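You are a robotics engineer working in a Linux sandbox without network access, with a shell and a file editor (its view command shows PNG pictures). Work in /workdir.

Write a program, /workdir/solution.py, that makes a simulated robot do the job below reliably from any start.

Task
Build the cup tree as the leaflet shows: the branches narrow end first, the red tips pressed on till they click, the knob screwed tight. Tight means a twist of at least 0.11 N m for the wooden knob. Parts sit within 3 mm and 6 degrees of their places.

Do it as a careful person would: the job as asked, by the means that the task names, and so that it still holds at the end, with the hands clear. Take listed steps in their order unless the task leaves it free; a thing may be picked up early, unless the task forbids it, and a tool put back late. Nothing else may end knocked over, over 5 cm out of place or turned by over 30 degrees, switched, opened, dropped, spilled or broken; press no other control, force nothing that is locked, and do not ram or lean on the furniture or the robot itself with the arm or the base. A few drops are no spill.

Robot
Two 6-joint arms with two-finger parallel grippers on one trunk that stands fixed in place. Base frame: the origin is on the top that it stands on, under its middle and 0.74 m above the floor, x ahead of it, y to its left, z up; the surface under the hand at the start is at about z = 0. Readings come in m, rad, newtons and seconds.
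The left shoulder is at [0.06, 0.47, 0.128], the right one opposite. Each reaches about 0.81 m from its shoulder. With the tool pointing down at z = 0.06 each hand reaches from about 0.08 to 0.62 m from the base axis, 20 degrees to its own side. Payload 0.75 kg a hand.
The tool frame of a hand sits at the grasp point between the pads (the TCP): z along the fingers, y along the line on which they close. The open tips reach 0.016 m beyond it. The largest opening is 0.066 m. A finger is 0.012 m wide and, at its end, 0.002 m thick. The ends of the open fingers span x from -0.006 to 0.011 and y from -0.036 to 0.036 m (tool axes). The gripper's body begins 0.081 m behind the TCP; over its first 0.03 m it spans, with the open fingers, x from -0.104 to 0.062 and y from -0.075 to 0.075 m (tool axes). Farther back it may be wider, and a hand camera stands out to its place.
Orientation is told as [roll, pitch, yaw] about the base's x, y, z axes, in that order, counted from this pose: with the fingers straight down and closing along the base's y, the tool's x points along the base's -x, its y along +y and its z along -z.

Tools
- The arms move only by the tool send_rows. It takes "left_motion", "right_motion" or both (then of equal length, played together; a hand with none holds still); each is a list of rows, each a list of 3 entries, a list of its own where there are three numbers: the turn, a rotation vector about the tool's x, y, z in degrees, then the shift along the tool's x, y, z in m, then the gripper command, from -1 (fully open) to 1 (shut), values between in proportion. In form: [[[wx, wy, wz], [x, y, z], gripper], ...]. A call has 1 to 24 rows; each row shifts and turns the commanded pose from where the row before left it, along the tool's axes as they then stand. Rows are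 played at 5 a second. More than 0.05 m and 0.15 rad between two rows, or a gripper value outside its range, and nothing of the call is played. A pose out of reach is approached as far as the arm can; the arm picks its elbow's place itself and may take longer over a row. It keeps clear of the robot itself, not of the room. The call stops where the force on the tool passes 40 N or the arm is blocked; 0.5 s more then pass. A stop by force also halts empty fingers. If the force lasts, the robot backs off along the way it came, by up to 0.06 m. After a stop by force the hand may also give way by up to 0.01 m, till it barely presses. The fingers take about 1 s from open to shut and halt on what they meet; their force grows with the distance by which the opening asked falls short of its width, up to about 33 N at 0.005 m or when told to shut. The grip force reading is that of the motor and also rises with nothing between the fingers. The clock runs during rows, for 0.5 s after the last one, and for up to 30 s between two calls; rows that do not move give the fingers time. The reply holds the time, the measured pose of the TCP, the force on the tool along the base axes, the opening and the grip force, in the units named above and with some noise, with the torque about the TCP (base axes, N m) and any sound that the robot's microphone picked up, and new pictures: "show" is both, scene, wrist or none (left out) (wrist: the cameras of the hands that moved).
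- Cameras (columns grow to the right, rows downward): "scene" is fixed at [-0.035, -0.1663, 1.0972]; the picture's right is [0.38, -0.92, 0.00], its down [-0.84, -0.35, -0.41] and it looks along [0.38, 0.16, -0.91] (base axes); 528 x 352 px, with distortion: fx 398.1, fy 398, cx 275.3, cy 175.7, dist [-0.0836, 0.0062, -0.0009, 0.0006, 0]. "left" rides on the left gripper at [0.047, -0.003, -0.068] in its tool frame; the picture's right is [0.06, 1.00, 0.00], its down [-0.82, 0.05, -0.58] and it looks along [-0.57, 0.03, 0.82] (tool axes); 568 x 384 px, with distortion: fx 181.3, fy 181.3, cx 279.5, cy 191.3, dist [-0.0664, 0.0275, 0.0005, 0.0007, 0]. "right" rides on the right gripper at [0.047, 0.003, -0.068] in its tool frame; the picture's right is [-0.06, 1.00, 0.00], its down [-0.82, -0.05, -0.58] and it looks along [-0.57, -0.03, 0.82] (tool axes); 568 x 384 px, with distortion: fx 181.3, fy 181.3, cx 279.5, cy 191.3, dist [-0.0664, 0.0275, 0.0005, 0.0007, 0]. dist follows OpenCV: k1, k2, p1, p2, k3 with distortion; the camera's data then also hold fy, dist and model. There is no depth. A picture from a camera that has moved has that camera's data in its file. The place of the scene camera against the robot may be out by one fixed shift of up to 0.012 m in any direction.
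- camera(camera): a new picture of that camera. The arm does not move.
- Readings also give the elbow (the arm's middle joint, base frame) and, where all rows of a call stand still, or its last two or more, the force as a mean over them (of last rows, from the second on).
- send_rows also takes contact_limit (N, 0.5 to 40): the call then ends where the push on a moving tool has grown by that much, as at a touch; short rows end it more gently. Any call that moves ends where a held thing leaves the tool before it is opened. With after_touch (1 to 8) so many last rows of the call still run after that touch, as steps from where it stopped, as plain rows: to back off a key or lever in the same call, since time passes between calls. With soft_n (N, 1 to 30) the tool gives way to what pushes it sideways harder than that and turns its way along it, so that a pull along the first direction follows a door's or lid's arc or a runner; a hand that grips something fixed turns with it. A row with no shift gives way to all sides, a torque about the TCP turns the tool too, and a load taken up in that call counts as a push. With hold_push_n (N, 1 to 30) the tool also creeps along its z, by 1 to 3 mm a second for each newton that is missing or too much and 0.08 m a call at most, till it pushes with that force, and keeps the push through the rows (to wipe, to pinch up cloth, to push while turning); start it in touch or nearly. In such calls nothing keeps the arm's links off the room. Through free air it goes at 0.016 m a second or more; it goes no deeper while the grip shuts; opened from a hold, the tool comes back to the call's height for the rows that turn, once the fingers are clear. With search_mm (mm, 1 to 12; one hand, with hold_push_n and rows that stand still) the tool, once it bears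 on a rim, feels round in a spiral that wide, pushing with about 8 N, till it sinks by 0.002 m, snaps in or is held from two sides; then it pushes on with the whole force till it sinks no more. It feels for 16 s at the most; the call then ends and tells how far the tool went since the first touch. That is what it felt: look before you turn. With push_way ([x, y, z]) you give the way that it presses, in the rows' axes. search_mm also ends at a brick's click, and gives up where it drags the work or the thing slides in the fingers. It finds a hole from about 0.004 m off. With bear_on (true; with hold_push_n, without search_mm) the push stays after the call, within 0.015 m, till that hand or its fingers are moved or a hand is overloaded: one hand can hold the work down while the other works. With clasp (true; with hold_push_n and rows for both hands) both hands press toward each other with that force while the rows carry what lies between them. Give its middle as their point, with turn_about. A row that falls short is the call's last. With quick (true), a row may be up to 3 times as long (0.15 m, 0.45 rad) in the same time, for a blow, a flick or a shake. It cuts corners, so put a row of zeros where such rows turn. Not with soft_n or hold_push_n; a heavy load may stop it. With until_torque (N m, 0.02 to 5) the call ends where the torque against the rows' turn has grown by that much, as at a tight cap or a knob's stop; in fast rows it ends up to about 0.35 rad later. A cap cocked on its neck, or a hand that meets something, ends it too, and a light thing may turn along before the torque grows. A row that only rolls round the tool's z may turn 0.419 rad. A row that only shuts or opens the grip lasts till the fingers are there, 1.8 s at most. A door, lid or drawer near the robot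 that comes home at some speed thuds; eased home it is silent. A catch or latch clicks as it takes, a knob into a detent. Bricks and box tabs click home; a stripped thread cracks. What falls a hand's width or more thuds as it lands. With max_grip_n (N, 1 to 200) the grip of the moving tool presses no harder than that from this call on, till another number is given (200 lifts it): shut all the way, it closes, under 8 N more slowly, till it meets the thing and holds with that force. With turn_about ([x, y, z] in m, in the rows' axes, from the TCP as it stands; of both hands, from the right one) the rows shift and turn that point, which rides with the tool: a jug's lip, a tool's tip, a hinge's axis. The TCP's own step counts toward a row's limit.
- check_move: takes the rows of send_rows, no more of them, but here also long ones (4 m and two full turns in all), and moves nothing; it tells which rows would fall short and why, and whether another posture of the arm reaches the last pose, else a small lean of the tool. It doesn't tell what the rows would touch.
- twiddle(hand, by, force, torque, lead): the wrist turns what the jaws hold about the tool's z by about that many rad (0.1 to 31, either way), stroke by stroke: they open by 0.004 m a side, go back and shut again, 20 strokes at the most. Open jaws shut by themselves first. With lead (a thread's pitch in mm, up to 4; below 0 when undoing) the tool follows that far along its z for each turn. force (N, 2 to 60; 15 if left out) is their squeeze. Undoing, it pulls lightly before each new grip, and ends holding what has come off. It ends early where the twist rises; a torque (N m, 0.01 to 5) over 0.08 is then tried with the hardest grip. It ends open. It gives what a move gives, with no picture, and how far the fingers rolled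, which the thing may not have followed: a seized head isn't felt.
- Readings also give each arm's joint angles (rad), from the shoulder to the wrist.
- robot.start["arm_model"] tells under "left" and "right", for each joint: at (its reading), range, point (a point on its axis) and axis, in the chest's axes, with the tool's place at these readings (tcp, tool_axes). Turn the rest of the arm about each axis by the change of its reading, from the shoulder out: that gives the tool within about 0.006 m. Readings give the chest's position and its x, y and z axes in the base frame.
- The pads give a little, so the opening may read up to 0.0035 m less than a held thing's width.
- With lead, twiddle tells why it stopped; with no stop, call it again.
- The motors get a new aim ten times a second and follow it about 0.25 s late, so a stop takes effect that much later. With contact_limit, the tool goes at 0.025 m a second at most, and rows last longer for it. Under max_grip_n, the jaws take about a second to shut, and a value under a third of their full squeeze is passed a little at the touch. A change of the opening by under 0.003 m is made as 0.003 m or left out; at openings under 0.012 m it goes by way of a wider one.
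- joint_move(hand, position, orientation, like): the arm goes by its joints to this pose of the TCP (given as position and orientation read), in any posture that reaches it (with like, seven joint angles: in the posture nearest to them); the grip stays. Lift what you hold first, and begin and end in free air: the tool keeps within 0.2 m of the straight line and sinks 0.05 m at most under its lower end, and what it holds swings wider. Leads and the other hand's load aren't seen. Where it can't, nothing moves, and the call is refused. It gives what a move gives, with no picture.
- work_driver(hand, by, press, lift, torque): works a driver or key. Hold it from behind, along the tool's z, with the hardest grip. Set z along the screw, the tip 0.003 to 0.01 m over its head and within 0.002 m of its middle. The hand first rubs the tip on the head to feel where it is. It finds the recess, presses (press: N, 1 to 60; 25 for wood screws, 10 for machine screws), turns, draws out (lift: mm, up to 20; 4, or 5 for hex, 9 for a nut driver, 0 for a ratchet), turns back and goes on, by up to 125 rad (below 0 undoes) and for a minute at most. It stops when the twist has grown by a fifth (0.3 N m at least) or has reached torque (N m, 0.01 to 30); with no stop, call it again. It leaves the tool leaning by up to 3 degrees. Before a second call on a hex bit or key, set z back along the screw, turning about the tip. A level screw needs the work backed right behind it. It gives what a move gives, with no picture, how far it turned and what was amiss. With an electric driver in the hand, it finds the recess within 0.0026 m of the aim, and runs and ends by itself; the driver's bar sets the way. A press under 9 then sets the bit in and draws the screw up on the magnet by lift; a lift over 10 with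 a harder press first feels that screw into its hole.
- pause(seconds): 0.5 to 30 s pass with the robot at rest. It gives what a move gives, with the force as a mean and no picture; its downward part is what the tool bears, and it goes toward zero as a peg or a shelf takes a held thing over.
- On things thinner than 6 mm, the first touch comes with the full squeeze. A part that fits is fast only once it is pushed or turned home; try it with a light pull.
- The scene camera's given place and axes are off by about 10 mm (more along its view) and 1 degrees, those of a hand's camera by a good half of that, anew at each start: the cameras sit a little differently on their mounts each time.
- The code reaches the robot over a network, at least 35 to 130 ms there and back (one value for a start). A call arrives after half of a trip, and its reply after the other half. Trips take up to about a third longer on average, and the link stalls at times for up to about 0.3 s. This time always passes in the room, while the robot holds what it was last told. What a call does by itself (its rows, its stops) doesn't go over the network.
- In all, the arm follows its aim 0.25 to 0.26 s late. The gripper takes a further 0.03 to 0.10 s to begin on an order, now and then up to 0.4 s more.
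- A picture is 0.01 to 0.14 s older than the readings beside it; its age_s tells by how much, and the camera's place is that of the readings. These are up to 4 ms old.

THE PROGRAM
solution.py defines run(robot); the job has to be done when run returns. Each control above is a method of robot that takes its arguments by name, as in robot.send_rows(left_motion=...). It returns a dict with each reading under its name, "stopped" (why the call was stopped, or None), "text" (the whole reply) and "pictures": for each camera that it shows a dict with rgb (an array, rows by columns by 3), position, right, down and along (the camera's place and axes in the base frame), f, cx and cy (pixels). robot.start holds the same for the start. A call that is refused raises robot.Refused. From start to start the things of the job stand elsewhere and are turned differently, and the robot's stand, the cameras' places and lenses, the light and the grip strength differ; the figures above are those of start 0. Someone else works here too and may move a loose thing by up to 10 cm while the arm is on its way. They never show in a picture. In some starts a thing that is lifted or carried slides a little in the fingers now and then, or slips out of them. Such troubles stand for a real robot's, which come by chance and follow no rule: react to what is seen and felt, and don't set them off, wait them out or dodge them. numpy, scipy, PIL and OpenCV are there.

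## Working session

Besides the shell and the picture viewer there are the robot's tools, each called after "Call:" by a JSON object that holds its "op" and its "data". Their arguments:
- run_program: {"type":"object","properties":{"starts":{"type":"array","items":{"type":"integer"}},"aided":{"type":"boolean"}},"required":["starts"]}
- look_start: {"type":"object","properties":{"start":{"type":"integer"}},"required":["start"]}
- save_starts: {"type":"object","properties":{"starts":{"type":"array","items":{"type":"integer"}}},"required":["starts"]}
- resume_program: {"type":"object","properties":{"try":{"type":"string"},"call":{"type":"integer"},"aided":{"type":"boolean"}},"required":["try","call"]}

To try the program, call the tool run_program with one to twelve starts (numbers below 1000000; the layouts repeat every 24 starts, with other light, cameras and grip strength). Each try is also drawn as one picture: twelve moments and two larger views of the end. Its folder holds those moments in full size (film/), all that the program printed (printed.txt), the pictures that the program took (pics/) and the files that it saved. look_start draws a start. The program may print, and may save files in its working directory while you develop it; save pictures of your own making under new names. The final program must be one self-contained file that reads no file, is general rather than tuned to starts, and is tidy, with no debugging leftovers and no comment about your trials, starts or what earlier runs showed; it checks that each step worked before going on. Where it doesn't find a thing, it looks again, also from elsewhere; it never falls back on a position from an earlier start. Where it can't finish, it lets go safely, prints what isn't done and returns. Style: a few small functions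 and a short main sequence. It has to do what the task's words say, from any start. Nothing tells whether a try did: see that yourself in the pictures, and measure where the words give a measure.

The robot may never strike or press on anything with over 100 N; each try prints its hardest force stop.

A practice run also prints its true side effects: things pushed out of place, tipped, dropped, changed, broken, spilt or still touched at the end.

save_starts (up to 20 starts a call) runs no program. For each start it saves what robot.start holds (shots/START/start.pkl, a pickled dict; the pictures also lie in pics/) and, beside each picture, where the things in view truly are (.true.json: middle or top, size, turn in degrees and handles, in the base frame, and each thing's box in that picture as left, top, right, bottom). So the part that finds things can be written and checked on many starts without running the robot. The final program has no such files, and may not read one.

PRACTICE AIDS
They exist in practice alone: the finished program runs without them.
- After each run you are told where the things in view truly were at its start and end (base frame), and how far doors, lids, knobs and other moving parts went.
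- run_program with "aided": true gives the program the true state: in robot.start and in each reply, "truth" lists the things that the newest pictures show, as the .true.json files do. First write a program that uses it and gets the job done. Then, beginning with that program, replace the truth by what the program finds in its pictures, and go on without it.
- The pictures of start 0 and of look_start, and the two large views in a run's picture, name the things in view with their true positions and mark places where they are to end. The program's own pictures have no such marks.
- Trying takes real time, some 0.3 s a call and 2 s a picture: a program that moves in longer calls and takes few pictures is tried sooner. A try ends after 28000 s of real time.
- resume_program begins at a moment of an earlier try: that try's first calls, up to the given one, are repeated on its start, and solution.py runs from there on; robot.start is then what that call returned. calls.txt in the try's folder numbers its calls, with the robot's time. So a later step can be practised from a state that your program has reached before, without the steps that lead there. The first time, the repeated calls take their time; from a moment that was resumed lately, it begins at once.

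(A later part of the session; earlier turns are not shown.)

```bash
cd /workdir && cut -c1-170 runs/030_start0/dbg.txt | grep -v -e '^  File' -e '^    ' -e found; echo; cut -c1-170 runs/030_start3/dbg.txt | grep -v -e '^  File' -e '^    ' -e found -e '\] hold'
```

```text
[22] calibrated 10 [ -0.   1.  -7. -34.  18.  14.] [226.6 174.5   0. ] 105.1
[22] branches [0.63, 0.58, 0.56, 0.62]
[27] see knob 0.6 110 [ 0.6 -1.  -0.3]
[29] see knob 0.61 113 [-0.2  0.2  0.8]
[31] grip 0.0322 spin 330.0 3.05
[34] hold 0.48 0.48 0.48 1 [-0.7  0.1 32.8] [0. 0. 0.] -0.1
[36] hold 0.46 0.48 0.47 2 [-0.6  0.2 32.7] [ 0.3 -0.  -0.2] 0.3
[36] stand 0.05 425 [-7.3 -2.3 -0. ] [-0.  -0.1 -0.1]
[36] Traceback (most recent call last):
<run_path>.Trouble: the stand is not where it was


[23] calibrated 10 [ 0.  2. -4. -9. -3. 28.] [259.6 101.8   0. ] 110.6
[23] branches [0.61, 0.59, 0.56, 0.55]
[23] bring right 20.0
[42] calibrated 9 [  0.   2.  -1. -77. -12.  39.] [274.8  91.8   0. ] 109.8
[42] helper 0.8 [  52.4 -462.8  128. ]
[46] see knob 0.54 121 [-5.4 -1.  -0.4]
[49] see knob 0.6 125 [1.3 0.2 1.5]
[55] grip 0.0321 spin 40.0 3.04
[69]   feed 2.0 3.6 [-2.1 -1.3 -3.6] [-1.  -0.7 -0.5]
[70]   feed 5.0 3.9 [-0.5  1.  -3.9] [ 1.5 -0.5 -1.4]
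[71]   feed 7.0 4.6 [-0.4  1.2 -4.6] [-0.7  1.1 -1.6]
[72]   feed 9.0 4.5 [-0.3  1.4 -4.5] [-1.9 -0.7 -4.6]
[81] see knob 0.58 110 [ 2.5 -5.7 -1.3]
[83] see knob 0.57 110 [-0.2  0.1 -1.8]
[90] grip 0.0321 spin 290.0 2.97
[95] stand 0.65 409 [ 0.6 -0.7 -0. ] [-0.1  0.   0.1]
[97] stand 0.63 422 [-0.4 -0.   0.1] [0.1 0.1 0.1]
[97] spot [0. 0. 0.]
[101] crept [-0.5 -0.2  1.6]
[102]   feed 2.0 2.7 [-0.3 -0.  -2.7] [ 6.1 -5.2 -2.1]
[103]   feed 4.0 3.0 [-0.7  0.2 -3. ] [ 5.2 -3.5 -2.6]
[104]   feed 6.0 6.1 [ 0.1  0.4 -6.1] [ 6.6 -6.  -5.7]
[105]   feed 8.0 6.0 [ 0.3  0.3 -6. ] [ 3.7 -2.5 -2.1]
[106]   feed 10.0 6.4 [-0.1 -0.4 -6.5] [ 2.5 -3.4 -6.8]
[106] peck [ 0.2 -0.4 -4. ]
[106] knob sunk 4.0 [ 3.  -3.2  6.7]
[107] turned 4.8 [ 2.7 -5.7  4.9] 0.01 -2.79
[108]   feed 2.0 -0.3 [-0.  -0.7 -0.3] [-3.9 -0.8  5.7]
[109]   feed 4.0 0.0 [-0.1 -1.6  0. ] [-0.7 -0.2  9. ]
[110]   feed 6.0 -0.2 [-0.6 -3.2 -0.2] [-0.9 -0.8  9.8]
[110] risen -0.2
[117] stand 0.64 354 [0.3 4.9 0. ] [ 0.1  0.2 -2.2]
[117] knob 0.56 115 [  0.8  -0.2 204.4]
[117] colour [1.]
[126] stroke False [-4.2  0.2 -0.1] [ 1.1 -5.4  1.9] -0.0 -2.5 0.0321
[131] stroke False [-4.9  1.5 -0.1] [ 0.3 -2.9 -0.4] -0.01 -2.49 0.0324
[136] stroke False [-0.6  3.9 -1.3] [ 1.3 -1.9  0.3] 0.02 -2.49 0.0324
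[141] stroke False [-0.5  4.5 -2. ] [ 0.2  0.4 -0.6] 0.05 -2.49 0.0324
[146] stroke False [-0.6  4.8 -2.1] [-0.5  0.2  0.9] 0.07 -2.5 0.0321
[151] stroke False [ 0.9  5.  -2.3] [ 1.4 -0.7  0.3] 0.02 -2.49 0.0321
[156]    NOTE send_rows ['stopped in row 14 (left hand): the torque grew by the amount asked; the commanded pose is now the measured one']
[156] stroke True [-0.4  5.2 -3.5] [ 0.8 -1.2 -0.6] -0.02 -0.79 0.0321
[161] twists [0.15 0.25 0.23 0.24 0.33] -0.86
[165] stand 0.4 415 [3.1 6.9 0.1] [1.3 0.6 1. ]
[165] Traceback (most recent call last):
<run_path>.Trouble: the stand is not where it was
```

```bash
cd /workdir && ls && wc -l src/* && cat mk.sh lg.sh ed.py && cat src/a_geom.py src/b_vision.py src/c_parts.py
```

```text
__pycache__
a1.py
a10.py
a11.py
a12.py
a13.py
a14.py
a15.py
a16.py
a17.py
a18.py
a19.py
a2.py
a3.py
a4.py
a5.py
a6.py
a7.py
a8.py
a9.py
an.py
b1.py
b2.py
b3.py
b4.py
b5.py
b6.py
b7.py
core.py
coredev.py
dbg.txt
ed.py
ex
explore_lib.txt
fing.py
fing2.py
fit0.py
fit1.py
fit2.py
kin.py
lg.sh
mk.sh
mont.py
pics
runs
sh.py
shots
solution.py
src
start0
v
vis.py
  180 src/a_geom.py
  226 src/b_vision.py
  107 src/c_parts.py
  157 src/d_find.py
   76 src/dev.py
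  195 src/e_hand.py
  107 src/f_plan.py
  176 src/g_bench.py
  158 src/h_pick.py
  274 src/i_build.py
  104 src/j_knob.py
   50 src/z_main.py
 1810 total
#!/bin/bash
# mk.sh [experiment files]: build solution.py (no argument: the final, stripped file)
cd /workdir; cat src/[a-z]_*.py > core.py; cat core.py src/dev.py > coredev.py
if [ -n "$1" ]; then cat coredev.py "$@" > solution.py; else grep -v '  #D$' core.py > solution.py; fi
python3 -m py_compile solution.py
#!/bin/bash
# lg.sh RUN [extra grep -v patterns]: the short log
d=$(ls -d runs/$1* | head -1); shift
a=(); for p in "$@"; do a+=(-e "$p"); done
grep -v -e '  feed' -e '\] hold' -e 'see branch' -e '\] stand' -e 'spot \[0. 0. 0.\]' -e '^  File' -e '^    ' -e '\] found' -e '\] branches' "${a[@]}" $d/dbg.txt | cut -c1-170
class F:
    def __init__(s,n): import glob; s.p=glob.glob('/workdir/src/'+n+'*')[0]; s.s=open(s.p).read()
    def rep(s,a,b):
        assert s.s.count(a)==1,(s.s.count(a),a); s.s=s.s.replace(a,b); return s.w()
    def cut(s,a,b,new):
        i=s.s.index(a); j=s.s.index(b,i) if b else len(s.s); s.s=s.s[:i]+new+s.s[j:]; return s.w()
    def w(s): open(s.p,'w').write(s.s); return s
"""Build the cup tree: four branches, four red tips, then the wooden knob."""
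import collections
import copy
import itertools
import re

import cv2
import numpy as np
from scipy.optimize import least_squares
from scipy.sparse.csgraph import dijkstra
from scipy.spatial.transform import Rotation

X, Y, Z = np.eye(3)
RNG = np.random.default_rng(0)


class Trouble(Exception):
    """A step did not go as planned."""


# ------------------------------------------------------------------ geometry

def unit(v):
    v = np.asarray(v, float)
    return v / np.maximum(np.linalg.norm(v, axis=-1, keepdims=True), 1e-12)


def norm(v):
    return float(np.linalg.norm(v))


def turn(w):
    return Rotation.from_rotvec(w).as_matrix()


def rotvec(R):
    return Rotation.from_matrix(R).as_rotvec()


def about(axis, angle):
    """Rotation about the x (0), y (1) or z (2) axis, for one angle or an array of them."""
    i, j = (axis + 1) % 3, (axis + 2) % 3
    R = np.zeros(np.shape(angle) + (3, 3))
    R[..., axis, axis] = 1
    R[..., i, i] = R[..., j, j] = np.cos(angle)
    R[..., j, i] = np.sin(angle)
    R[..., i, j] = -R[..., j, i]
    return R


def swing(a, b):
    """The least rotation that takes direction a to direction b."""
    c = np.cross(a, b)
    return turn(unit(c) * np.arctan2(norm(c), a @ b))


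def wrap(angle, period=2 * np.pi):
    return (angle + period / 2) % period - period / 2


def heading(angle):
    return np.array([np.cos(angle), np.sin(angle), 0.0])


def bearing(v):
    return np.arctan2(v[1], v[0])


class Pose:
    """A rigid placement; a @ b chains two, a @ points carries points."""

    def __init__(self, p=(0, 0, 0), R=np.eye(3)):
        self.p, self.R = np.array(p, float), np.array(R, float)

    def __matmul__(self, other):
        if isinstance(other, Pose):
            return Pose(self.R @ other.p + self.p, self.R @ other.R)
        return np.asarray(other, float) @ self.R.T + self.p

    def __add__(self, shift):
        return Pose(self.p + shift, self.R)

    @property
    def inv(self):
        return Pose(-self.p @ self.R, self.R.T)

    @property
    def z(self):
        return self.R[:, 2]

    @property
    def yaw(self):
        return bearing(self.R[:, 0])

    @property
    def upright(self):
        """The same place and yaw, flat on the table."""
        return Pose(self.p * [1, 1, 0], about(2, self.yaw))

    def spun(self, angle):
        return Pose(self.p, self.R @ about(2, angle))

    def turned(self, R, pivot):
        return Pose(pivot + R @ (self.p - pivot), R @ self.R)

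    def towards(self, other, share):
        w = rotvec(self.R.T @ other.R)
        return Pose(self.p + share * (other.p - self.p), self.R @ turn(share * w))

    def gap(self, other):
        return norm(other.p - self.p), norm(rotvec(self.R.T @ other.R))


# ---------------------------------------------------------------- kinematics

UPPER_ARM, UPPER_BEND, FOREARM, WRIST_TO_TCP = 0.3059, 0.196, 0.3, 0.1997
JOINT_LOW = np.array([-3.05, -1.81, 0.035, -3.05, -1.83, -3.05])
JOINT_HIGH = np.array([3.05, 1.22, 3.10, 3.05, 2.199, 3.05])
FLANGE = about(1, np.pi / 2)
FINGERS_DOWN = np.diag([-1.0, 1.0, -1.0])


class Linkage:
    """The six-joint arm on one side; the left one mirrors the right.
    `offsets` (of the joints) and `bias` (of the tool) tell how it differs from its readings."""

    def __init__(self, side):
        self.mirror = -1 if side == "left" else 1
        self.shoulder = np.array([0.06, -0.47 * self.mirror, 0.128])
        self.offsets, self.bias = np.zeros(6), Pose()

    def links(self, postures):
        """Elbow, wrist, tool position and tool axes for one posture or an array of them."""
        q = (postures + self.offsets).T
        waist = about(2, self.mirror * q[0])
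        elbow = self.shoulder + UPPER_ARM * (waist @ about(1, q[1] + UPPER_BEND))[..., 2]
        fore = waist @ about(1, q[1] + q[2] - np.pi / 2)
        wrist = elbow + FOREARM * fore[..., 0]
        R = fore @ about(0, self.mirror * q[3]) @ about(1, q[4]) @ about(0, self.mirror * q[5]) @ FLANGE
        return elbow, wrist, wrist + R @ (WRIST_TO_TCP * Z + self.bias.p), R @ self.bias.R

    def tool(self, q):
        return Pose(*self.links(q)[2:])

    def joints(self, pose):
        """Joint readings for a tool pose, or None beyond the arm's length."""
        pose = pose @ self.bias.inv
        w = pose.p - WRIST_TO_TCP * pose.z - self.shoulder
        out, span = np.hypot(w[0], w[1]), norm(w)
        if not 0.05 < span < UPPER_ARM + FOREARM - 1e-4:
            return None
        waist = np.arctan2(w[1], w[0])
        up = np.arctan2(out, w[2]) - np.arccos((UPPER_ARM ** 2 + span ** 2 - FOREARM ** 2) / (2 * UPPER_ARM * span))
        fore = np.arctan2(UPPER_ARM * np.cos(up) - w[2], out - UPPER_ARM * np.sin(up))
        M = (about(2, waist) @ about(1, fore)).T @ pose.R @ FLANGE.T
        q = [self.mirror * waist, up - UPPER_BEND, fore + np.pi / 2 - up + UPPER_BEND,
             self.mirror * np.arctan2(M[1, 0], -M[2, 0]), np.arccos(np.clip(M[0, 0], -1, 1)),
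             self.mirror * np.arctan2(M[0, 1], M[0, 2])]
        return q - self.offsets

    def torques(self, q, point, force):
        """The joint torques that put this force on a point that rides with the tool."""
        return np.array([(self.tool(q + 1e-5 * e) @ point - self.tool(q) @ point) @ force for e in np.eye(6)]) / 1e-5

    def ease(self, postures):
        """How far (about rad) the worst of these postures is from limits and singular postures."""
        if postures is None:
            return -1.0
        q = np.atleast_2d(postures)
        wrist = self.links(q)[1] - self.shoulder
        margins = [q - JOINT_LOW, JOINT_HIGH - q, q[:, 2] - 0.3, q[:, 4] - 0.25, 2.5 - abs(q[:, 3]),
                   5 * (np.hypot(*wrist.T[:2]) - 0.1), 10 * (0.604 - np.linalg.norm(wrist, axis=1))]
        return min(margin.min() for margin in margins)

    def through(self, poses):
        """Postures for a run of poses, or None if one is out of reach or the wrist would flip."""
        postures = [self.joints(pose) for pose in poses]
        if any(q is None for q in postures) or abs(np.diff(postures, axis=0)).max(initial=0) > 1:
            return None
        return np.array(postures)


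# ------------------------------------------------- pictures and edge fitting

class View:
    """A picture with its camera's pose; `blind` marks pixels to leave out."""

    def __init__(self, picture, pose):
        self.rgb = cv2.GaussianBlur(picture["rgb"].astype(np.float32), (0, 0), 0.5)
        self.pose = pose
        self.focus = np.array([picture["f"], picture.get("fy", picture["f"])])
        self.centre = np.array([picture["cx"], picture["cy"]])
        self.lens = np.array(picture.get("dist", np.zeros(5)), float)
        self.blind = np.zeros(self.rgb.shape[:2], np.uint8)

    def moved_to(self, pose):
        """The same picture with another camera pose."""
        other = copy.copy(self)
        other.pose = pose
        return other

    def _pixel(self, xy):
        k1, k2, p1, p2, k3 = self.lens[:5]
        x, y = xy[..., 0], xy[..., 1]
        r2 = np.minimum(x * x + y * y, 6.0)
        scale = 1 + r2 * (k1 + r2 * (k2 + r2 * k3))
        bent = np.stack([x * scale + 2 * p1 * x * y + p2 * (r2 + 2 * x * x),
                         y * scale + 2 * p2 * x * y + p1 * (r2 + 2 * y * y)], -1)
        return bent * self.focus + self.centre

    def project(self, points):
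        c = (np.asarray(points) - self.pose.p) @ self.pose.R
        return self._pixel(c[..., :2] / np.maximum(c[..., 2:], 1e-3))

    def ray(self, uv):
        xy = (np.asarray(uv, float) - self.centre) / self.focus
        for _ in range(20):
            xy = xy + 0.7 * (uv - self._pixel(xy)) / self.focus
        return unit(np.concatenate([xy, np.ones_like(xy[..., :1])], -1) @ self.pose.R.T)

    def at_height(self, uv, z):
        ray = self.ray(uv)
        return self.pose.p + ray * (z - self.pose.p[2]) / np.minimum(ray[..., 2:], -1e-3)

    def shows(self, uv):
        rows, columns = self.blind.shape
        u, v = np.round(np.clip(uv, -9, 9999)).astype(int).T
        inside = (u > 1) & (v > 1) & (u < columns - 2) & (v < rows - 2)
        return (inside & (self.blind[v * inside, u * inside] == 0)).T


def sample(image, uv):
    uv = uv.astype(np.float32)
    return cv2.remap(image, uv[..., 0], uv[..., 1], cv2.INTER_LINEAR, borderMode=cv2.BORDER_REPLICATE)


def beyond(excess):
    """Signed distance from a solid, given how far a point lies outside each pair of its faces."""
    return np.sqrt((np.maximum(excess, 0) ** 2).sum(-1)) + np.minimum(excess.max(-1), 0)


class Block:
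    """A box with its middle at `pose`."""

    def __init__(self, pose, size):
        self.pose, self.size = pose, np.array(size, float)

    def distance(self, points):
        return beyond(abs((points - self.pose.p) @ self.pose.R) - self.size / 2)


class Rod:
    """A solid cylinder from `start` to `end`. Its sides and the listed rings
    (place along it from 0 to 1, radius, shade) show as edges. A shade of +1 says
    that the outside is the brighter, 0 that it may be either."""

    def __init__(self, start, end, radius, shade=0, rings=(), step=0.003):
        self.start, self.end = np.array(start, float), np.array(end, float)
        self.radius, self.shade, self.rings, self.step = radius, shade, rings, step
        self.length, self.axis = norm(self.end - self.start), unit(self.end - self.start)

    def placed(self, pose):
        return Rod(pose @ self.start, pose @ self.end, self.radius, self.shade, self.rings, self.step)

    def distance(self, points):
        w = points - (self.start + self.end) / 2
        along = w @ self.axis
        across = np.sqrt(np.maximum((w * w).sum(-1) - along ** 2, 0))
        return beyond(np.stack([abs(along) - self.length / 2, across - self.radius], -1))

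    def edges(self, eye):
        """Rows of point, tangent, outward direction and shade, as seen from `eye`."""
        away = eye - self.start - self.axis * ((eye - self.start) @ self.axis)
        u = unit(away + 1e-9 * np.cross(self.axis, [0.6, 0.7, 0.2]))
        v = np.cross(self.axis, u)
        c = min(self.radius / max(norm(away), 1e-9), 1.0)
        n = int(self.length / self.step) if c < 1 else 0
        along = self.start + np.outer((np.arange(n) + 0.5) / max(n, 1), self.end - self.start)
        rows = [np.c_[along + self.radius * out, np.tile(np.r_[self.axis, out, self.shade], (n, 1))]
                for out in (c * u + s * np.sqrt(1 - c * c) * v for s in (1, -1))]
        for place, radius, shade in self.rings:
            n = int(np.clip(2800 * radius, 16, 90))
            t = np.arange(n)[:, None] * 2 * np.pi / n
            out = np.cos(t) * u + np.sin(t) * v
            middle = self.start + place * (self.end - self.start)
            rows.append(np.c_[middle + radius * out, np.cross(self.axis, out), out, np.full(n, shade)])
        return np.vstack(rows)

    def hides(self, points, eye, swell=-0.0003):
        w, d = points - self.start, eye - points
        wa, da = w @ self.axis, d @ self.axis + 1e-12
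        wp, dp = w - np.outer(wa, self.axis), d - np.outer(da, self.axis)
        a, b = (dp * dp).sum(1) + 1e-12, (wp * dp).sum(1)
        disc = b * b - a * ((wp * wp).sum(1) - (self.radius + swell) ** 2)
        root = np.sqrt(np.maximum(disc, 0))
        t0, t1 = (-swell - wa) / da, (self.length + swell - wa) / da
        enter = np.maximum(np.maximum((-b - root) / a, np.minimum(t0, t1)), 0)
        leave = np.minimum(np.minimum((-b + root) / a, np.maximum(t0, t1)), 1)
        return (disc > 0) & (leave > enter)


class Line:
    """A straight edge that hides nothing."""

    def __init__(self, start, end, outward, count, shade=1):
        t = np.linspace(0.08, 0.95, count)[:, None]
        self.rows = np.c_[start + t * (end - start), np.tile(np.r_[unit(end - start), outward, shade], (count, 1))]

    def edges(self, eye):
        return self.rows

    def hides(self, points, eye):
        return np.zeros(len(points), bool)


def outline(view, shape, pose, blockers=()):
    """The shape's visible edge points: place, pixel, outward normal in the picture, shade."""
    eye = pose.inv @ view.pose.p
    rows = np.vstack([part.edges(eye) for part in shape])
    rows = rows[~np.any([part.hides(rows[:, :3], eye) for part in shape], 0)]
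    points = pose @ rows[:, :3]
    uv = view.project(points)
    keep = view.shows(uv)
    for rod in blockers:
        keep &= ~rod.hides(points, view.pose.p, swell=0.0015)
    rows, points, uv = rows[keep], points[keep], uv[keep]
    normal = unit(view.project(points + 1e-4 * rows[:, 3:6] @ pose.R.T) - uv)[:, ::-1] * [1, -1]
    outward = view.project(points + 1e-4 * rows[:, 6:9] @ pose.R.T) - uv
    normal *= np.where((outward * normal).sum(1) < 0, -1, 1)[:, None]
    return points, uv, normal, rows[:, 9]


def contrast(view, uv, normal, shade, reach):
    """Edge strength (0 to 1) at half-pixel steps across each edge point."""
    across = np.arange(-reach - 1, reach + 1.01, 0.5)[None, :, None] * normal[:, None]
    tangent = normal[:, ::-1] * [-1, 1]
    line = sum(sample(view.rgb, (uv + s * tangent)[:, None] + across) for s in (-1, 0, 1)) / 3
    step = line[:, 4:] - line[:, :-4]
    level = cv2.blur(line.mean(2), (13, 1))[:, 2:-2] + 12
    strength = np.linalg.norm(step, axis=2) / level
    strength *= np.where(shade[:, None] * step.mean(2) < 0, 0.3, 1)
    return strength / (strength + 0.25)


def freedom(shifts=(), turns=()):
    """The motions a fit may use, each given as one standard deviation."""
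    return np.array([np.r_[s, 0, 0, 0] for s in shifts] + [np.r_[0, 0, 0, t] for t in turns]).T


class Fit:
    """Moves a guessed pose until the edges of a shape lie on edges of pictures.
    `sights` lists (view, shape, blockers); `free` comes from freedom()."""

    def __init__(self, sights, guess, pivot, free, search=(12, 5)):
        self.sights, self.guess, self.pivot, self.free = sights, guess, np.array(pivot, float), free
        self.x = np.zeros(free.shape[1])
        self.match, self.count = 0.0, 0
        for k, reach in enumerate(search):
            self._search(reach, reach / search[0])
        for blur in (1.8, 1.3, 1.0, 0.8, 0.7):
            self._refine(blur)
        self.pose = self._pose(self.x)

    def _pose(self, x):
        twist = self.free @ x
        return self.guess.turned(turn(twist[3:]), self.pivot) + twist[:3]

    def _measure(self, reach):
        pose = self._pose(self.x)
        pivot = self.pivot + (self.free @ self.x)[:3]
        slopes, strengths = [np.zeros((0, len(self.x)))], [np.zeros((0, 4 * reach + 1))]
        for view, shape, blockers in self.sights:
            points, uv, normal, shade = outline(view, shape, pose, blockers)
            if len(points):
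                moves = [t[:3] + np.cross(t[3:], points - pivot) for t in self.free.T]
                slopes.append(np.stack([((view.project(points + 0.01 * m) - uv) * normal).sum(1) * 100 for m in moves], 1))
                strengths.append(contrast(view, uv, normal, shade, reach))
        return np.vstack(slopes), np.vstack(strengths)

    def _search(self, reach, width):
        slope, strength = self._measure(reach)
        if len(slope) < 8:
            return
        strength = cv2.GaussianBlur(strength, (0, 0), sigmaX=reach / 5, sigmaY=0.01)
        strength[:, [0, -1]] = strength.mean(1, keepdims=True)
        tries = np.vstack([0 * self.x, RNG.normal(size=(500 * len(self.x), len(self.x))) * 1.2 * width])
        for _ in range(5):
            at = np.clip(np.round(2 * (tries @ slope.T + reach)).astype(int), 0, 4 * reach)
            score = 2 * strength[np.arange(len(slope)), at].sum(1) - 0.5 * ((tries + self.x) ** 2).sum(1)
            best = tries[np.argsort(-score)[:30]]
            mix = RNG.normal(size=(600, len(best))) / np.sqrt(len(best))
            tries = np.vstack([best, best[RNG.integers(10, size=600)] + 0.7 * mix @ (best - best.mean(0))])
        self.x = self.x + best[0]

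    def _refine(self, blur):
        slope, strength = self._measure(4)
        before, here, after = strength[:, :-2], strength[:, 1:-1], strength[:, 2:]
        peak = (here >= before) & (here > after)
        at = np.arange(-3.5, 3.6, 0.5) + peak * 0.25 * (before - after) / np.minimum(before - 2 * here + after, -1e-9)
        weight = peak * here ** 2 * np.exp(-0.5 * (at / blur) ** 2)
        total = weight.sum(1)
        offset, trust = (weight * at).sum(1) / (total + 1e-9), total / (total + 0.08)
        normal = slope.T @ (slope * trust[:, None]) + np.eye(len(self.x))
        self.x = self.x + np.linalg.solve(normal, slope.T @ (trust * offset) - self.x)
        self.spread = self.free @ np.linalg.inv(normal) @ self.free.T
        self.count, self.match = len(trust), trust.sum() / max(len(trust), 1)


# ----------------------------------------------------------------- the parts

BASE_RADIUS, POST_TOP, STUD_TOP = 0.065, 0.2, 0.211
SLANT = np.radians(44.5)
STAND_MIDDLE = 0.1 * Z


def socket(k):
    """The mouth of socket k in the stand's frame: z points out of it, x up towards the post."""
    R = about(2, k * np.pi / 2) @ about(1, SLANT) @ about(2, np.pi)
    return Pose(0.0315 * heading(k * np.pi / 2) + (0.1559 if k % 2 else 0.1008) * Z, R)


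SOCKETS = [socket(k) for k in range(4)]
ROUND_STAND = [Rod(0 * Z, 0.0065 * Z, BASE_RADIUS, rings=[(0, 0.0653, 1), (1, 0.0657, 0)], step=1),
               Rod(0.0065 * Z, 0.0195 * Z, 0.015, rings=[(1, 0.015, 0)], step=0.006),
               Rod(0.02 * Z, POST_TOP * Z, 0.011, rings=[(1, 0.0107, 0)], step=0.004),
               Rod(POST_TOP * Z, STUD_TOP * Z, 0.0037, rings=[(1, 0.0037, 0)])]
ROUND_STAND += [Rod(z * Z, (z + 0.0292) * Z, 0.013, 1, [(0, 0.013, 0), (1, 0.013, 0)]) for z in (0.0556, 0.1114)]
STAND = ROUND_STAND + [Rod(s.p - 0.04 * s.z, s.p, 0.0083, 1, [(1, 0.0083, 0), (1, 0.0052, 1)], 0.002) for s in SOCKETS]

# A part's frame sits in the end that goes on first, with z towards its other end.
# `grasp` is the place along it that the pads take, `width` what the fingers then read.
Kind = collections.namedtuple("Kind", "name length radius grasp width shape")
BRANCH = Kind("branch", 0.09, 0.0062, 0.074, 0.0114, [
    Rod(0 * Z, 0.022 * Z, 0.0051, rings=[(0, 0.0051, 0)], step=0.002),
    Rod(0.026 * Z, 0.09 * Z, 0.0063, rings=[(1, 0.0061, 0), (1, 0.0053, 1)])])
TIP = Kind("red tip", 0.019, 0.009, 0.0155, 0.0168, [
    Rod(0 * Z, 0.017 * Z, 0.0091, rings=[(0, 0.0091, 0), (1, 0.0091, 0)], step=0.0012),
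    Rod(0.017 * Z, 0.019 * Z, 0.003, step=1)])
KNOB = Kind("knob", 0.035, 0.017, 0.028, 0.0322, [
    Rod(0 * Z, 0.013 * Z, 0.0115, rings=[(0, 0.0115, 0)], step=0.002),
    Rod(0.018 * Z, 0.03 * Z, 0.017, rings=[(0, 0.017, 0), (1, 0.017, 0)], step=0.002),
    Rod(0.03 * Z, 0.035 * Z, 0.011, rings=[(1, 0.011, 0)], step=1)])
SOCKET_DEPTH, TIP_DEPTH, DROOP = 0.022, 0.0115, 0.07
BRANCH_END = Pose(BRANCH.length * Z)

# The parts in their places, in the stand's frame. A branch droops by the play it has in its socket.
BRANCH_SEATS = [s @ Pose(-SOCKET_DEPTH / 2 * Z, about(1, -DROOP)) @ Pose(-SOCKET_DEPTH / 2 * Z) for s in SOCKETS]
TIP_SEATS = [seat @ BRANCH_END @ Pose(-TIP_DEPTH * Z) for seat in BRANCH_SEATS]
KNOB_SEAT = Pose(POST_TOP * Z)

HOLDER_SIZE = np.array([0.182, 0.048, 0.024])
SLOTS = [Pose([x, 0, 0.006]) for x in (-0.069, -0.023, 0.023, 0.069)]
LEAFLET = Pose(R=about(1, np.radians(20))) @ Pose([0.02, 0, 0.142])
LEAFLET_SIZE = np.array([0.04, 0.42, 0.284])


def placed(shape, pose):
    return [rod.placed(pose) for rod in shape]


class Part:
    """A branch, tip or knob. Its pose is in the frame of what bears it: the table, a hand or the stand."""

    def __init__(self, kind, pose):
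        self.kind, self.pose = kind, pose

    @property
    def rods(self):
        return placed(self.kind.shape, self.pose)

    @property
    def middle(self):
        return self.pose @ (self.kind.length / 2 * Z)

    @property
    def spheres(self):
        length, radius = self.kind.length, self.kind.radius
        return [np.r_[self.pose @ (z * Z), radius] for z in np.linspace(radius, length - radius, int(length / radius / 1.5))]


# Per finger: corners of its tip (camera side first), then a point far back on the edge from each.
FINGER_POINTS = {-1: np.array([[8.9, 0.55, 17.7], [-0.75, -0.05, 16.2], [15.2, 15.6, -15], [-19.9, 5.3, -35]]) / 1000,
                 1: np.array([[9.15, 0.5, 17.35], [-0.55, -0.15, 15.95], [15.95, 13.8, -15], [-18.6, 4.9, -35]]) / 1000}
PAD = np.array([0.0035, 0, 0.006])


def finger_points(side, opening):
    return (FINGER_POINTS[side] + Y * opening / 2) * [1, side, 1]


def finger_shape(opening):
    lines = []
    for side in (-1, 1):
        near, far, near_back, far_back = finger_points(side, opening)
        lines += [Line(near, near_back, X + side * Y, 16), Line(near, far, Z - side * Y, 6),
                  Line(far, far_back, -X - side * Y, 16)]
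    return lines


def blank_fingers(view):
    """Mark the pixels that the fingers cover."""
    rows, columns = view.blind.shape
    for side, border in ((-1, 0), (1, columns)):
        near, far, near_back, far_back = view.project(view.tool @ finger_points(side, view.opening))
        low = far + (far_back - far) * (rows - far[1]) / max(far_back[1] - far[1], 1)
        corners = [near, far, low, (border, rows), (border, near_back[1] - 12), near_back]
        cv2.fillPoly(view.blind, [np.round(corners).astype(np.int32)], 1)
    view.blind = cv2.dilate(view.blind, np.ones((5, 5), np.uint8))


# The robot's own camera pole and the feet of its arms.
ROBOT = [Block(Pose([-0.15, 0, 0.6]), [0.36, 0.07, 1.2]), Rod(0 * Z, 0.06 * Z, 0.05)]
ROBOT += [Rod([0.06, y, 0], [0.06, y, z], radius) for y in (-0.47, 0.47) for z, radius in ((0.025, 0.105), (0.16, 0.06))]
```

```bash
cd /workdir && cat src/d_find.py src/e_hand.py
```

```text
# ------------------------------------------------------------ finding things

class Chart:
    """A square patch of the table, as pictures show it from above."""

    def __init__(self, middle, half, cell):
        steps = np.arange(-half, half + cell / 2, cell)
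        self.cell = cell
        self.points = np.stack(np.meshgrid(middle[0] + steps, middle[1] + steps, [0.0]), -1)[:, :, 0]

    def lay(self, view, image, height):
        """An image of this view laid on the plane at this height; NaN where the view doesn't show it."""
        points = self.points + height * Z
        uv = view.project(points)
        seen = view.shows(uv) & (unit(view.pose.p - points)[..., 2] > 0.35)
        return np.where(seen[..., None], sample(image, uv), np.nan)

    def colours(self, views, height):
        """The median tint of each cell, which keeps only what lies at about this height."""
        laid = np.sort([self.lay(view, tint(view), height) for view in views], 0)
        count = np.isfinite(laid).sum(0, keepdims=True)
        return (np.take_along_axis(laid, (count - 1) // 2, 0) + np.take_along_axis(laid, count // 2, 0))[0] / 2

    def match(self, image, inside, around, yaw=0.0):
        """At each cell, the image's mean inside one shape less its mean in the rest of another."""
        steps = self.cell * np.arange(-int(0.23 / self.cell), int(0.23 / self.cell) + 1)
        offsets = np.stack(np.meshgrid(steps, steps, [0.0]), -1)[:, :, 0] @ about(2, yaw)
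        inner, outer = (np.clip(0.5 - shape.distance(offsets) / self.cell, 0, 1) for shape in (inside, around))
        outer *= 1 - inner
        return cv2.filter2D(np.nan_to_num(image), -1, inner / inner.sum() - outer / outer.sum())

    def find(self, image, inside, around, least, apart, yaws=(0.0,)):
        """The poses on the table where the match is best, best first and some way apart."""
        scores = np.array([self.match(image, inside, around, yaw) for yaw in yaws])
        found = []
        while scores.max() > least and len(found) < 8:
            k, row, column = np.unravel_index(np.argmax(scores), scores.shape)
            found.append(Pose(self.points[row, column], about(2, yaws[k])))
            found[-1].score = scores.max()  #D
            scores[:, np.linalg.norm(self.points - found[-1].p, axis=2) < apart] = least
        return found


ANY_YAW = np.diag([0, 0, 0, 0, 0, 9.0])
WORK_AREA = Chart((0.25, 0.15), 0.3, 0.005)
TABLE = Chart((0.3, -0.05), 0.65, 0.003)


def tint(view):
    """Log colours against those of the table, which takes out the light's colour and strength."""
    colours = np.log(view.rgb + 4)
    table = WORK_AREA.lay(view, colours, 0).reshape(-1, 3)
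    return colours - np.nanmedian(table if np.isfinite(table).any() else colours[view.blind == 0], 0)


def redness(colours):
    red, green, blue = np.moveaxis(colours, -1, 0)
    return np.clip((red - green - 2 * np.maximum(green - blue - 0.1, 0)) / 0.7, 0, 1)


def woodiness(colours):
    red, green, blue = np.moveaxis(colours, -1, 0)
    return np.clip(np.min([red - green, green - blue, 0.54 - (red - green)], 0) / 0.22, 0, 1)


def darkness(colours):
    return np.clip(-colours[..., 1] / 0.6, 0, 1)


def whiteness(colours):
    red, green, blue = np.moveaxis(colours, -1, 0)
    return np.clip((blue + 3 * (blue - green)) / 0.7, 0, 1)


def disc(radius):
    return Rod(-Z, Z, radius)


def bar(length, width, x=0.0):
    return Block(Pose(x * X), [length, width, 1])


def spot_stand(views, chart):
    """The stand's rough place, from pictures whose poses may be some degrees off."""
    size = int(0.05 / chart.cell) | 1
    total = 0
    for view in views:
        score = chart.match(darkness(chart.colours([view], 0.005)), disc(BASE_RADIUS), disc(BASE_RADIUS + 0.02))
        total = total + cv2.blur(cv2.dilate(np.maximum(score - 0.2, 0), np.ones((size, size))), (size, size))
    total[np.min([thing.distance(chart.points) for thing in ROBOT], 0) < 0.05] = 0
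    return Pose(chart.points[np.unravel_index(np.argmax(total), total.shape)]) if total.max() > 0.15 else None


def spot_tips(views, chart):
    return chart.find(redness(chart.colours(views, 0.012)), disc(0.009), disc(0.022), 0.45, 0.016)


def spot_knobs(views, chart):
    return chart.find(woodiness(chart.colours(views, 0.024)), disc(0.016), disc(0.034), 0.45, 0.04)


def spot_holders(views, chart):
    return chart.find(woodiness(chart.colours(views, 0.022)), bar(0.182, 0.048), bar(0.21, 0.076), 0.5, 0.1,
                      np.radians(np.arange(-90, 90, 3)))


def spot_leaflets(views, chart):
    """Poses of the leaflets that stand on the table: the middle of the front edge, x pointing behind."""
    white = np.nan_to_num(whiteness(chart.colours(views, 0)), nan=0.3)
    return chart.find(white, bar(0.018, 0.42, 0.009), bar(0.036, 0.47), 0.48, 0.2, np.radians(np.arange(-40, 41, 2)))


def support(views, shape, pose, blockers=()):
    """How strongly the pictures show edges along the shape's outline, from 0 to 1."""
    strengths = [np.zeros(1)]
    for view in views:
        _, uv, normal, shade = outline(view, shape, pose, blockers)
        if len(uv):
            strengths.append(contrast(view, uv, normal, shade, 1).max(1))
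    return np.concatenate(strengths).mean()


def best_yaw(views, shape, pose, yaws):
    """The upright pose, turned by one of these angles, that the pictures support best."""
    return pose.spun(max(yaws, key=lambda yaw: support(views, shape, pose.spun(yaw)) - 0.003 * abs(yaw)))


def calibrate(hand, views, rough):
    """Correct the hand's arm and these views of its camera by the stand in them. Returns the stand's pose."""
    hand.calibrate_camera(views[::3])
    for view in views:
        view.pose = view.tool @ hand.camera
    stand = None
    for shape in (ROUND_STAND, ROUND_STAND, STAND):
        sightings = []
        for view in views:
            guess = stand or spot_stand([view], Chart(rough.p, 0.14, 0.005))
            if guess is None:
                continue
            shift, tilt = (0.004, 0.015) if stand else (0.01, 0.04)
            free = freedom(shift * np.eye(3), [tilt * X, tilt * Y, 0.05 * Z])
            fit = Fit([(view, shape, ())], guess, guess @ STAND_MIDDLE, free, search=(10, 4) if stand else (24, 10, 5))
            if fit.match > 0.5 and fit.count > 60:
                sightings.append((view.q, view.tool.inv @ fit.pose, fit.spread + (shape is not STAND) * ANY_YAW))
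        if len(sightings) < 4:
            raise Trouble("the stand does not show in enough pictures")
        stand = hand.calibrate_arm(sightings, stand or rough)
        for view in views:
            view.tool = hand.arm.tool(view.q)
            view.pose = view.tool @ hand.camera
        if shape is not STAND:
            stand = best_yaw(views, STAND[-4:], stand, np.radians(np.arange(0, 180, 4)))
    hand.calibrated = True
    dbg('calibrated', len(sightings), mm(hand.arm.offsets, 0), mm(stand.p), deg(stand.yaw))  #D
    return stand


# ------------------------------------------------------------------ the hand

FULL_OPENING = 0.066
ARM_ERRORS = np.repeat([0.006, 0.035, 0.002, 0.006], 3)
ARM_NOISE = np.diag(np.repeat([0.0005, 0.003], 3) ** 2)


def picture_pose(picture):
    axes = np.c_[picture["right"], picture["down"], picture["along"]]
    return Pose(picture["position"], Rotation.from_matrix(axes).as_matrix())


def straight(start, goal, step=0.02):
    """Poses on the straight way from start to goal, both included."""
    shift, angle = start.gap(goal)
    n = max(1, int(np.ceil(max(shift / step, angle / 0.1))))
    return [start.towards(goal, k / n) for k in range(n + 1)]


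class Hand:
    """One arm with its gripper and camera. `aim` is the posture it was last told, `q` the one it reads.
    A joint rests `sag` short of its aim, give or take the `band` within which its friction holds it."""

    def __init__(self, robot, side):
        self.robot, self.side = robot, side
        self.motors, self.arm = Linkage(side), Linkage(side)
        self.part, self.heard, self.calibrated = None, [], False
        self.read(robot.start)
        self.forget_aim()
        self.camera = self.pose.inv @ picture_pose(robot.start["pictures"][side])
        self.grip = 1 - 2 * min(self.opening / FULL_OPENING, 1)

    @property
    def pose(self):
        return self.arm.tool(self.q)

    @property
    def aimed(self):
        return self.arm.tool(self.aim)

    @property
    def band(self):
        reach = norm((self.arm.links(self.q)[1] - self.arm.shoulder)[:2])
        return np.array([2.2, 3.5 + 19 * reach, 5.5, 2.5, 3, 2.2]) / 1000

    def read(self, reply):
        self.reply = reply
        self.q = np.delete(reply[self.side + "_joint angles"], 2)
        self.force = np.array(reply[self.side + "_force"])
        self.opening = reply[self.side + "_grip_width"]
        self.heard += re.findall(r"\w+", str(reply.get("heard") or ""))
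        return reply

    def forget_aim(self):
        self.aim, self.sag = self.q.copy(), np.zeros(6)

    def play(self, postures, touching=False, **options):
        """Send one row for each posture. False if the arm stopped or fell short."""
        for first in range(0, len(postures), 24):
            rows, before = [], self.q
            for q in postures[first:first + 24]:
                step = self.motors.tool(self.aim).inv @ self.motors.tool(q)
                rows.append([np.degrees(rotvec(step.R)).tolist(), step.p.tolist(), float(self.grip)])
                self.aim = q
            reply = self.read(self.robot.send_rows(**{self.side + "_motion": rows}, **options))
            if self.part and self.opening < self.part.kind.width - 0.004:
                self.forget_aim()
                name, self.part = self.part.kind.name, None
                raise Trouble("the %s slipped out of the fingers" % name)
            if reply["stopped"] or "out of reach" in reply["text"]:
                self.forget_aim()
                return False
            if not touching:
                moved, lag, band = self.q - before, self.aim - self.q, self.band
                trust = np.interp(abs(moved), [0.0015, 0.003, 0.03], [0, 0.5, 1])
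                self.sag = np.clip(self.sag + trust * (lag - band * np.sign(moved) - self.sag), lag - band, lag + band)
        return True

    def follow(self, corners, **options):
        """Go through these postures, along straight lines in joint space."""
        postures = []
        for a, b in zip([self.aim] + list(corners), corners):
            for n in itertools.count(1):
                line = np.linspace(a, b, n + 1)
                poses = [self.motors.tool(q) for q in line]
                if (np.max([p.gap(q) for p, q in zip(poses, poses[1:])], 0) < [0.04, 0.135]).all():
                    break
            postures += list(line[1:])
        return self.play(postures, **options)

    def slide(self, goal, step=0.02, **options):
        """Move the commanded pose straight to the goal."""
        postures = self.arm.through(straight(self.aimed, goal, step))
        if self.arm.ease(postures) < -0.06:
            raise Trouble("the %s hand cannot go that way" % self.side)
        return self.play(postures[1:], **options)

    def shift(self, by, step=0.02, **options):
        return self.slide(self.aimed + by, step, **options)

    def roll(self, to, step, **options):
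        """Turn only the wrist's last joint."""
        count = int(np.ceil(abs(to - self.aim[5]) / step - 1e-6))
        return self.play([np.r_[self.aim[:5], q] for q in np.linspace(self.aim[5], to, count + 1)[1:]], **options)

    def posture_for(self, goal):
        posture = self.arm.joints(goal)
        if posture is None:
            raise Trouble("the %s hand cannot reach that far" % self.side)
        return posture

    def steer(self, goal, step=0.015, **options):
        """Move the measured pose straight to the goal, allowing for the joints' sag and friction."""
        wanted = self.posture_for(goal)
        way = np.where(abs(wanted - self.q) > 0.0011, np.sign(wanted - self.q), 0)
        return self.slide(self.arm.tool(wanted + self.sag + self.band * way), step, **options)

    def nudge(self, goal, shake=0.9):
        """A small step in touch with something. The joints are shaken loose, so that the hand yields to it."""
        aim, swing = self.posture_for(goal) + self.sag, shake * self.band * [1, 1, -1, 1, 1, -1]
        return self.play([aim + share * swing for share in (1, -1, 1, -0.8, 0)], touching=True)

    def creep(self, goal, way, point):
        """Nudge along a way through the last bit of free air, learning where the loosened joints come to rest."""
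        self.settle(goal + -0.006 * way, point, 0.0015, 3)
        for gap in (0.004, 0.002, 0, 0, 0, 0):
            self.nudge(goal + -gap * way)
            short = (goal @ point - self.pose @ point) @ way
            target = goal + -(gap or short) * way
            if gap == 0 and norm(self.pose @ point - target @ point) < 0.0008:
                break
            self.sag = self.sag + 0.7 * (self.posture_for(target) - self.q)

    def feed(self, start, way, most, patience, gone=0.0):
        """Nudge on along a way from the start, until the hand has gone this far or trails its aim by more
        than `patience`. Returns how far it has gone."""
        asked = gone
        while gone < most and asked - gone < patience:
            asked += 0.003 if patience - (asked - gone) > 0.0045 else 0.002
            going = self.nudge(start + asked * way)
            gone = (self.pose @ PAD - start @ PAD) @ way
            dbg('  feed', mm(asked), mm(gone), mm((self.pose @ self.part.pose.p - start @ self.part.pose.p) @ (start.R @ self.part.pose.R)) if self.part else '', np.round(self.force @ start.R, 1))  #D
            if not going:
                break
        return gone

    def settle(self, goal, point=PAD, within=0.0008, tries=6):
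        """Steer until a point that rides with the tool is where the goal puts it."""
        for _ in range(tries):
            if norm(self.pose @ point - goal @ point) < within and self.pose.gap(goal)[1] < 0.012:
                break
            if not self.steer(goal):
                raise Trouble("the %s hand was stopped" % self.side)

    def set_opening(self, width, **options):
        self.grip = float(np.clip(1 - 2 * width / FULL_OPENING, -1, 1))
        self.play([self.aim], **options)

    def look(self):
        """A new picture from the hand's camera."""
        picture = self.robot.camera(camera=self.side)["pictures"][self.side]
        view = View(picture, self.pose @ self.camera)
        view.tool, view.q, view.opening = self.pose, self.q, self.opening
        blank_fingers(view)
        return view

    def calibrate_camera(self, views):
        """Find the camera's true place on the hand from the fingers in its pictures."""
        sights = []
        for view in views:
            local = view.moved_to(self.camera)
            local.blind = 0 * view.blind
            sights.append((local, finger_shape(view.opening), ()))
        free = freedom((self.camera.R * [0.0035, 0.0035, 0.007]).T, 0.006 * np.eye(3))
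        fit = Fit(sights, Pose(), self.camera.p, free, search=(45, 18, 7))
        if fit.match > 0.55:
            self.camera = fit.pose.inv @ self.camera
        return fit

    def calibrate_arm(self, sightings, stand):
        """Fit the arm's errors to sightings of the stand: (posture, stand in the tool's frame, spread).
        Returns the stand's pose."""
        def errors(x):
            e = x[:12] * ARM_ERRORS
            self.arm.offsets, self.arm.bias = e[:6], Pose(e[6:9], turn(e[9:]))
            upright = Pose(stand.p + 0.03 * np.r_[x[12:14], 0], stand.R @ about(2, 0.2 * x[14]))
            rows = [x]
            for q, seen, spread in sightings:
                found = self.arm.tool(q) @ seen
                miss = np.r_[found @ STAND_MIDDLE - upright @ STAND_MIDDLE, rotvec(found.R @ upright.R.T)]
                rows.append(np.linalg.solve(np.linalg.cholesky(spread + ARM_NOISE), miss))
            return np.concatenate(rows), upright
        return errors(least_squares(lambda x: errors(x)[0], np.zeros(15), loss="soft_l1", f_scale=2).x)[1]
```

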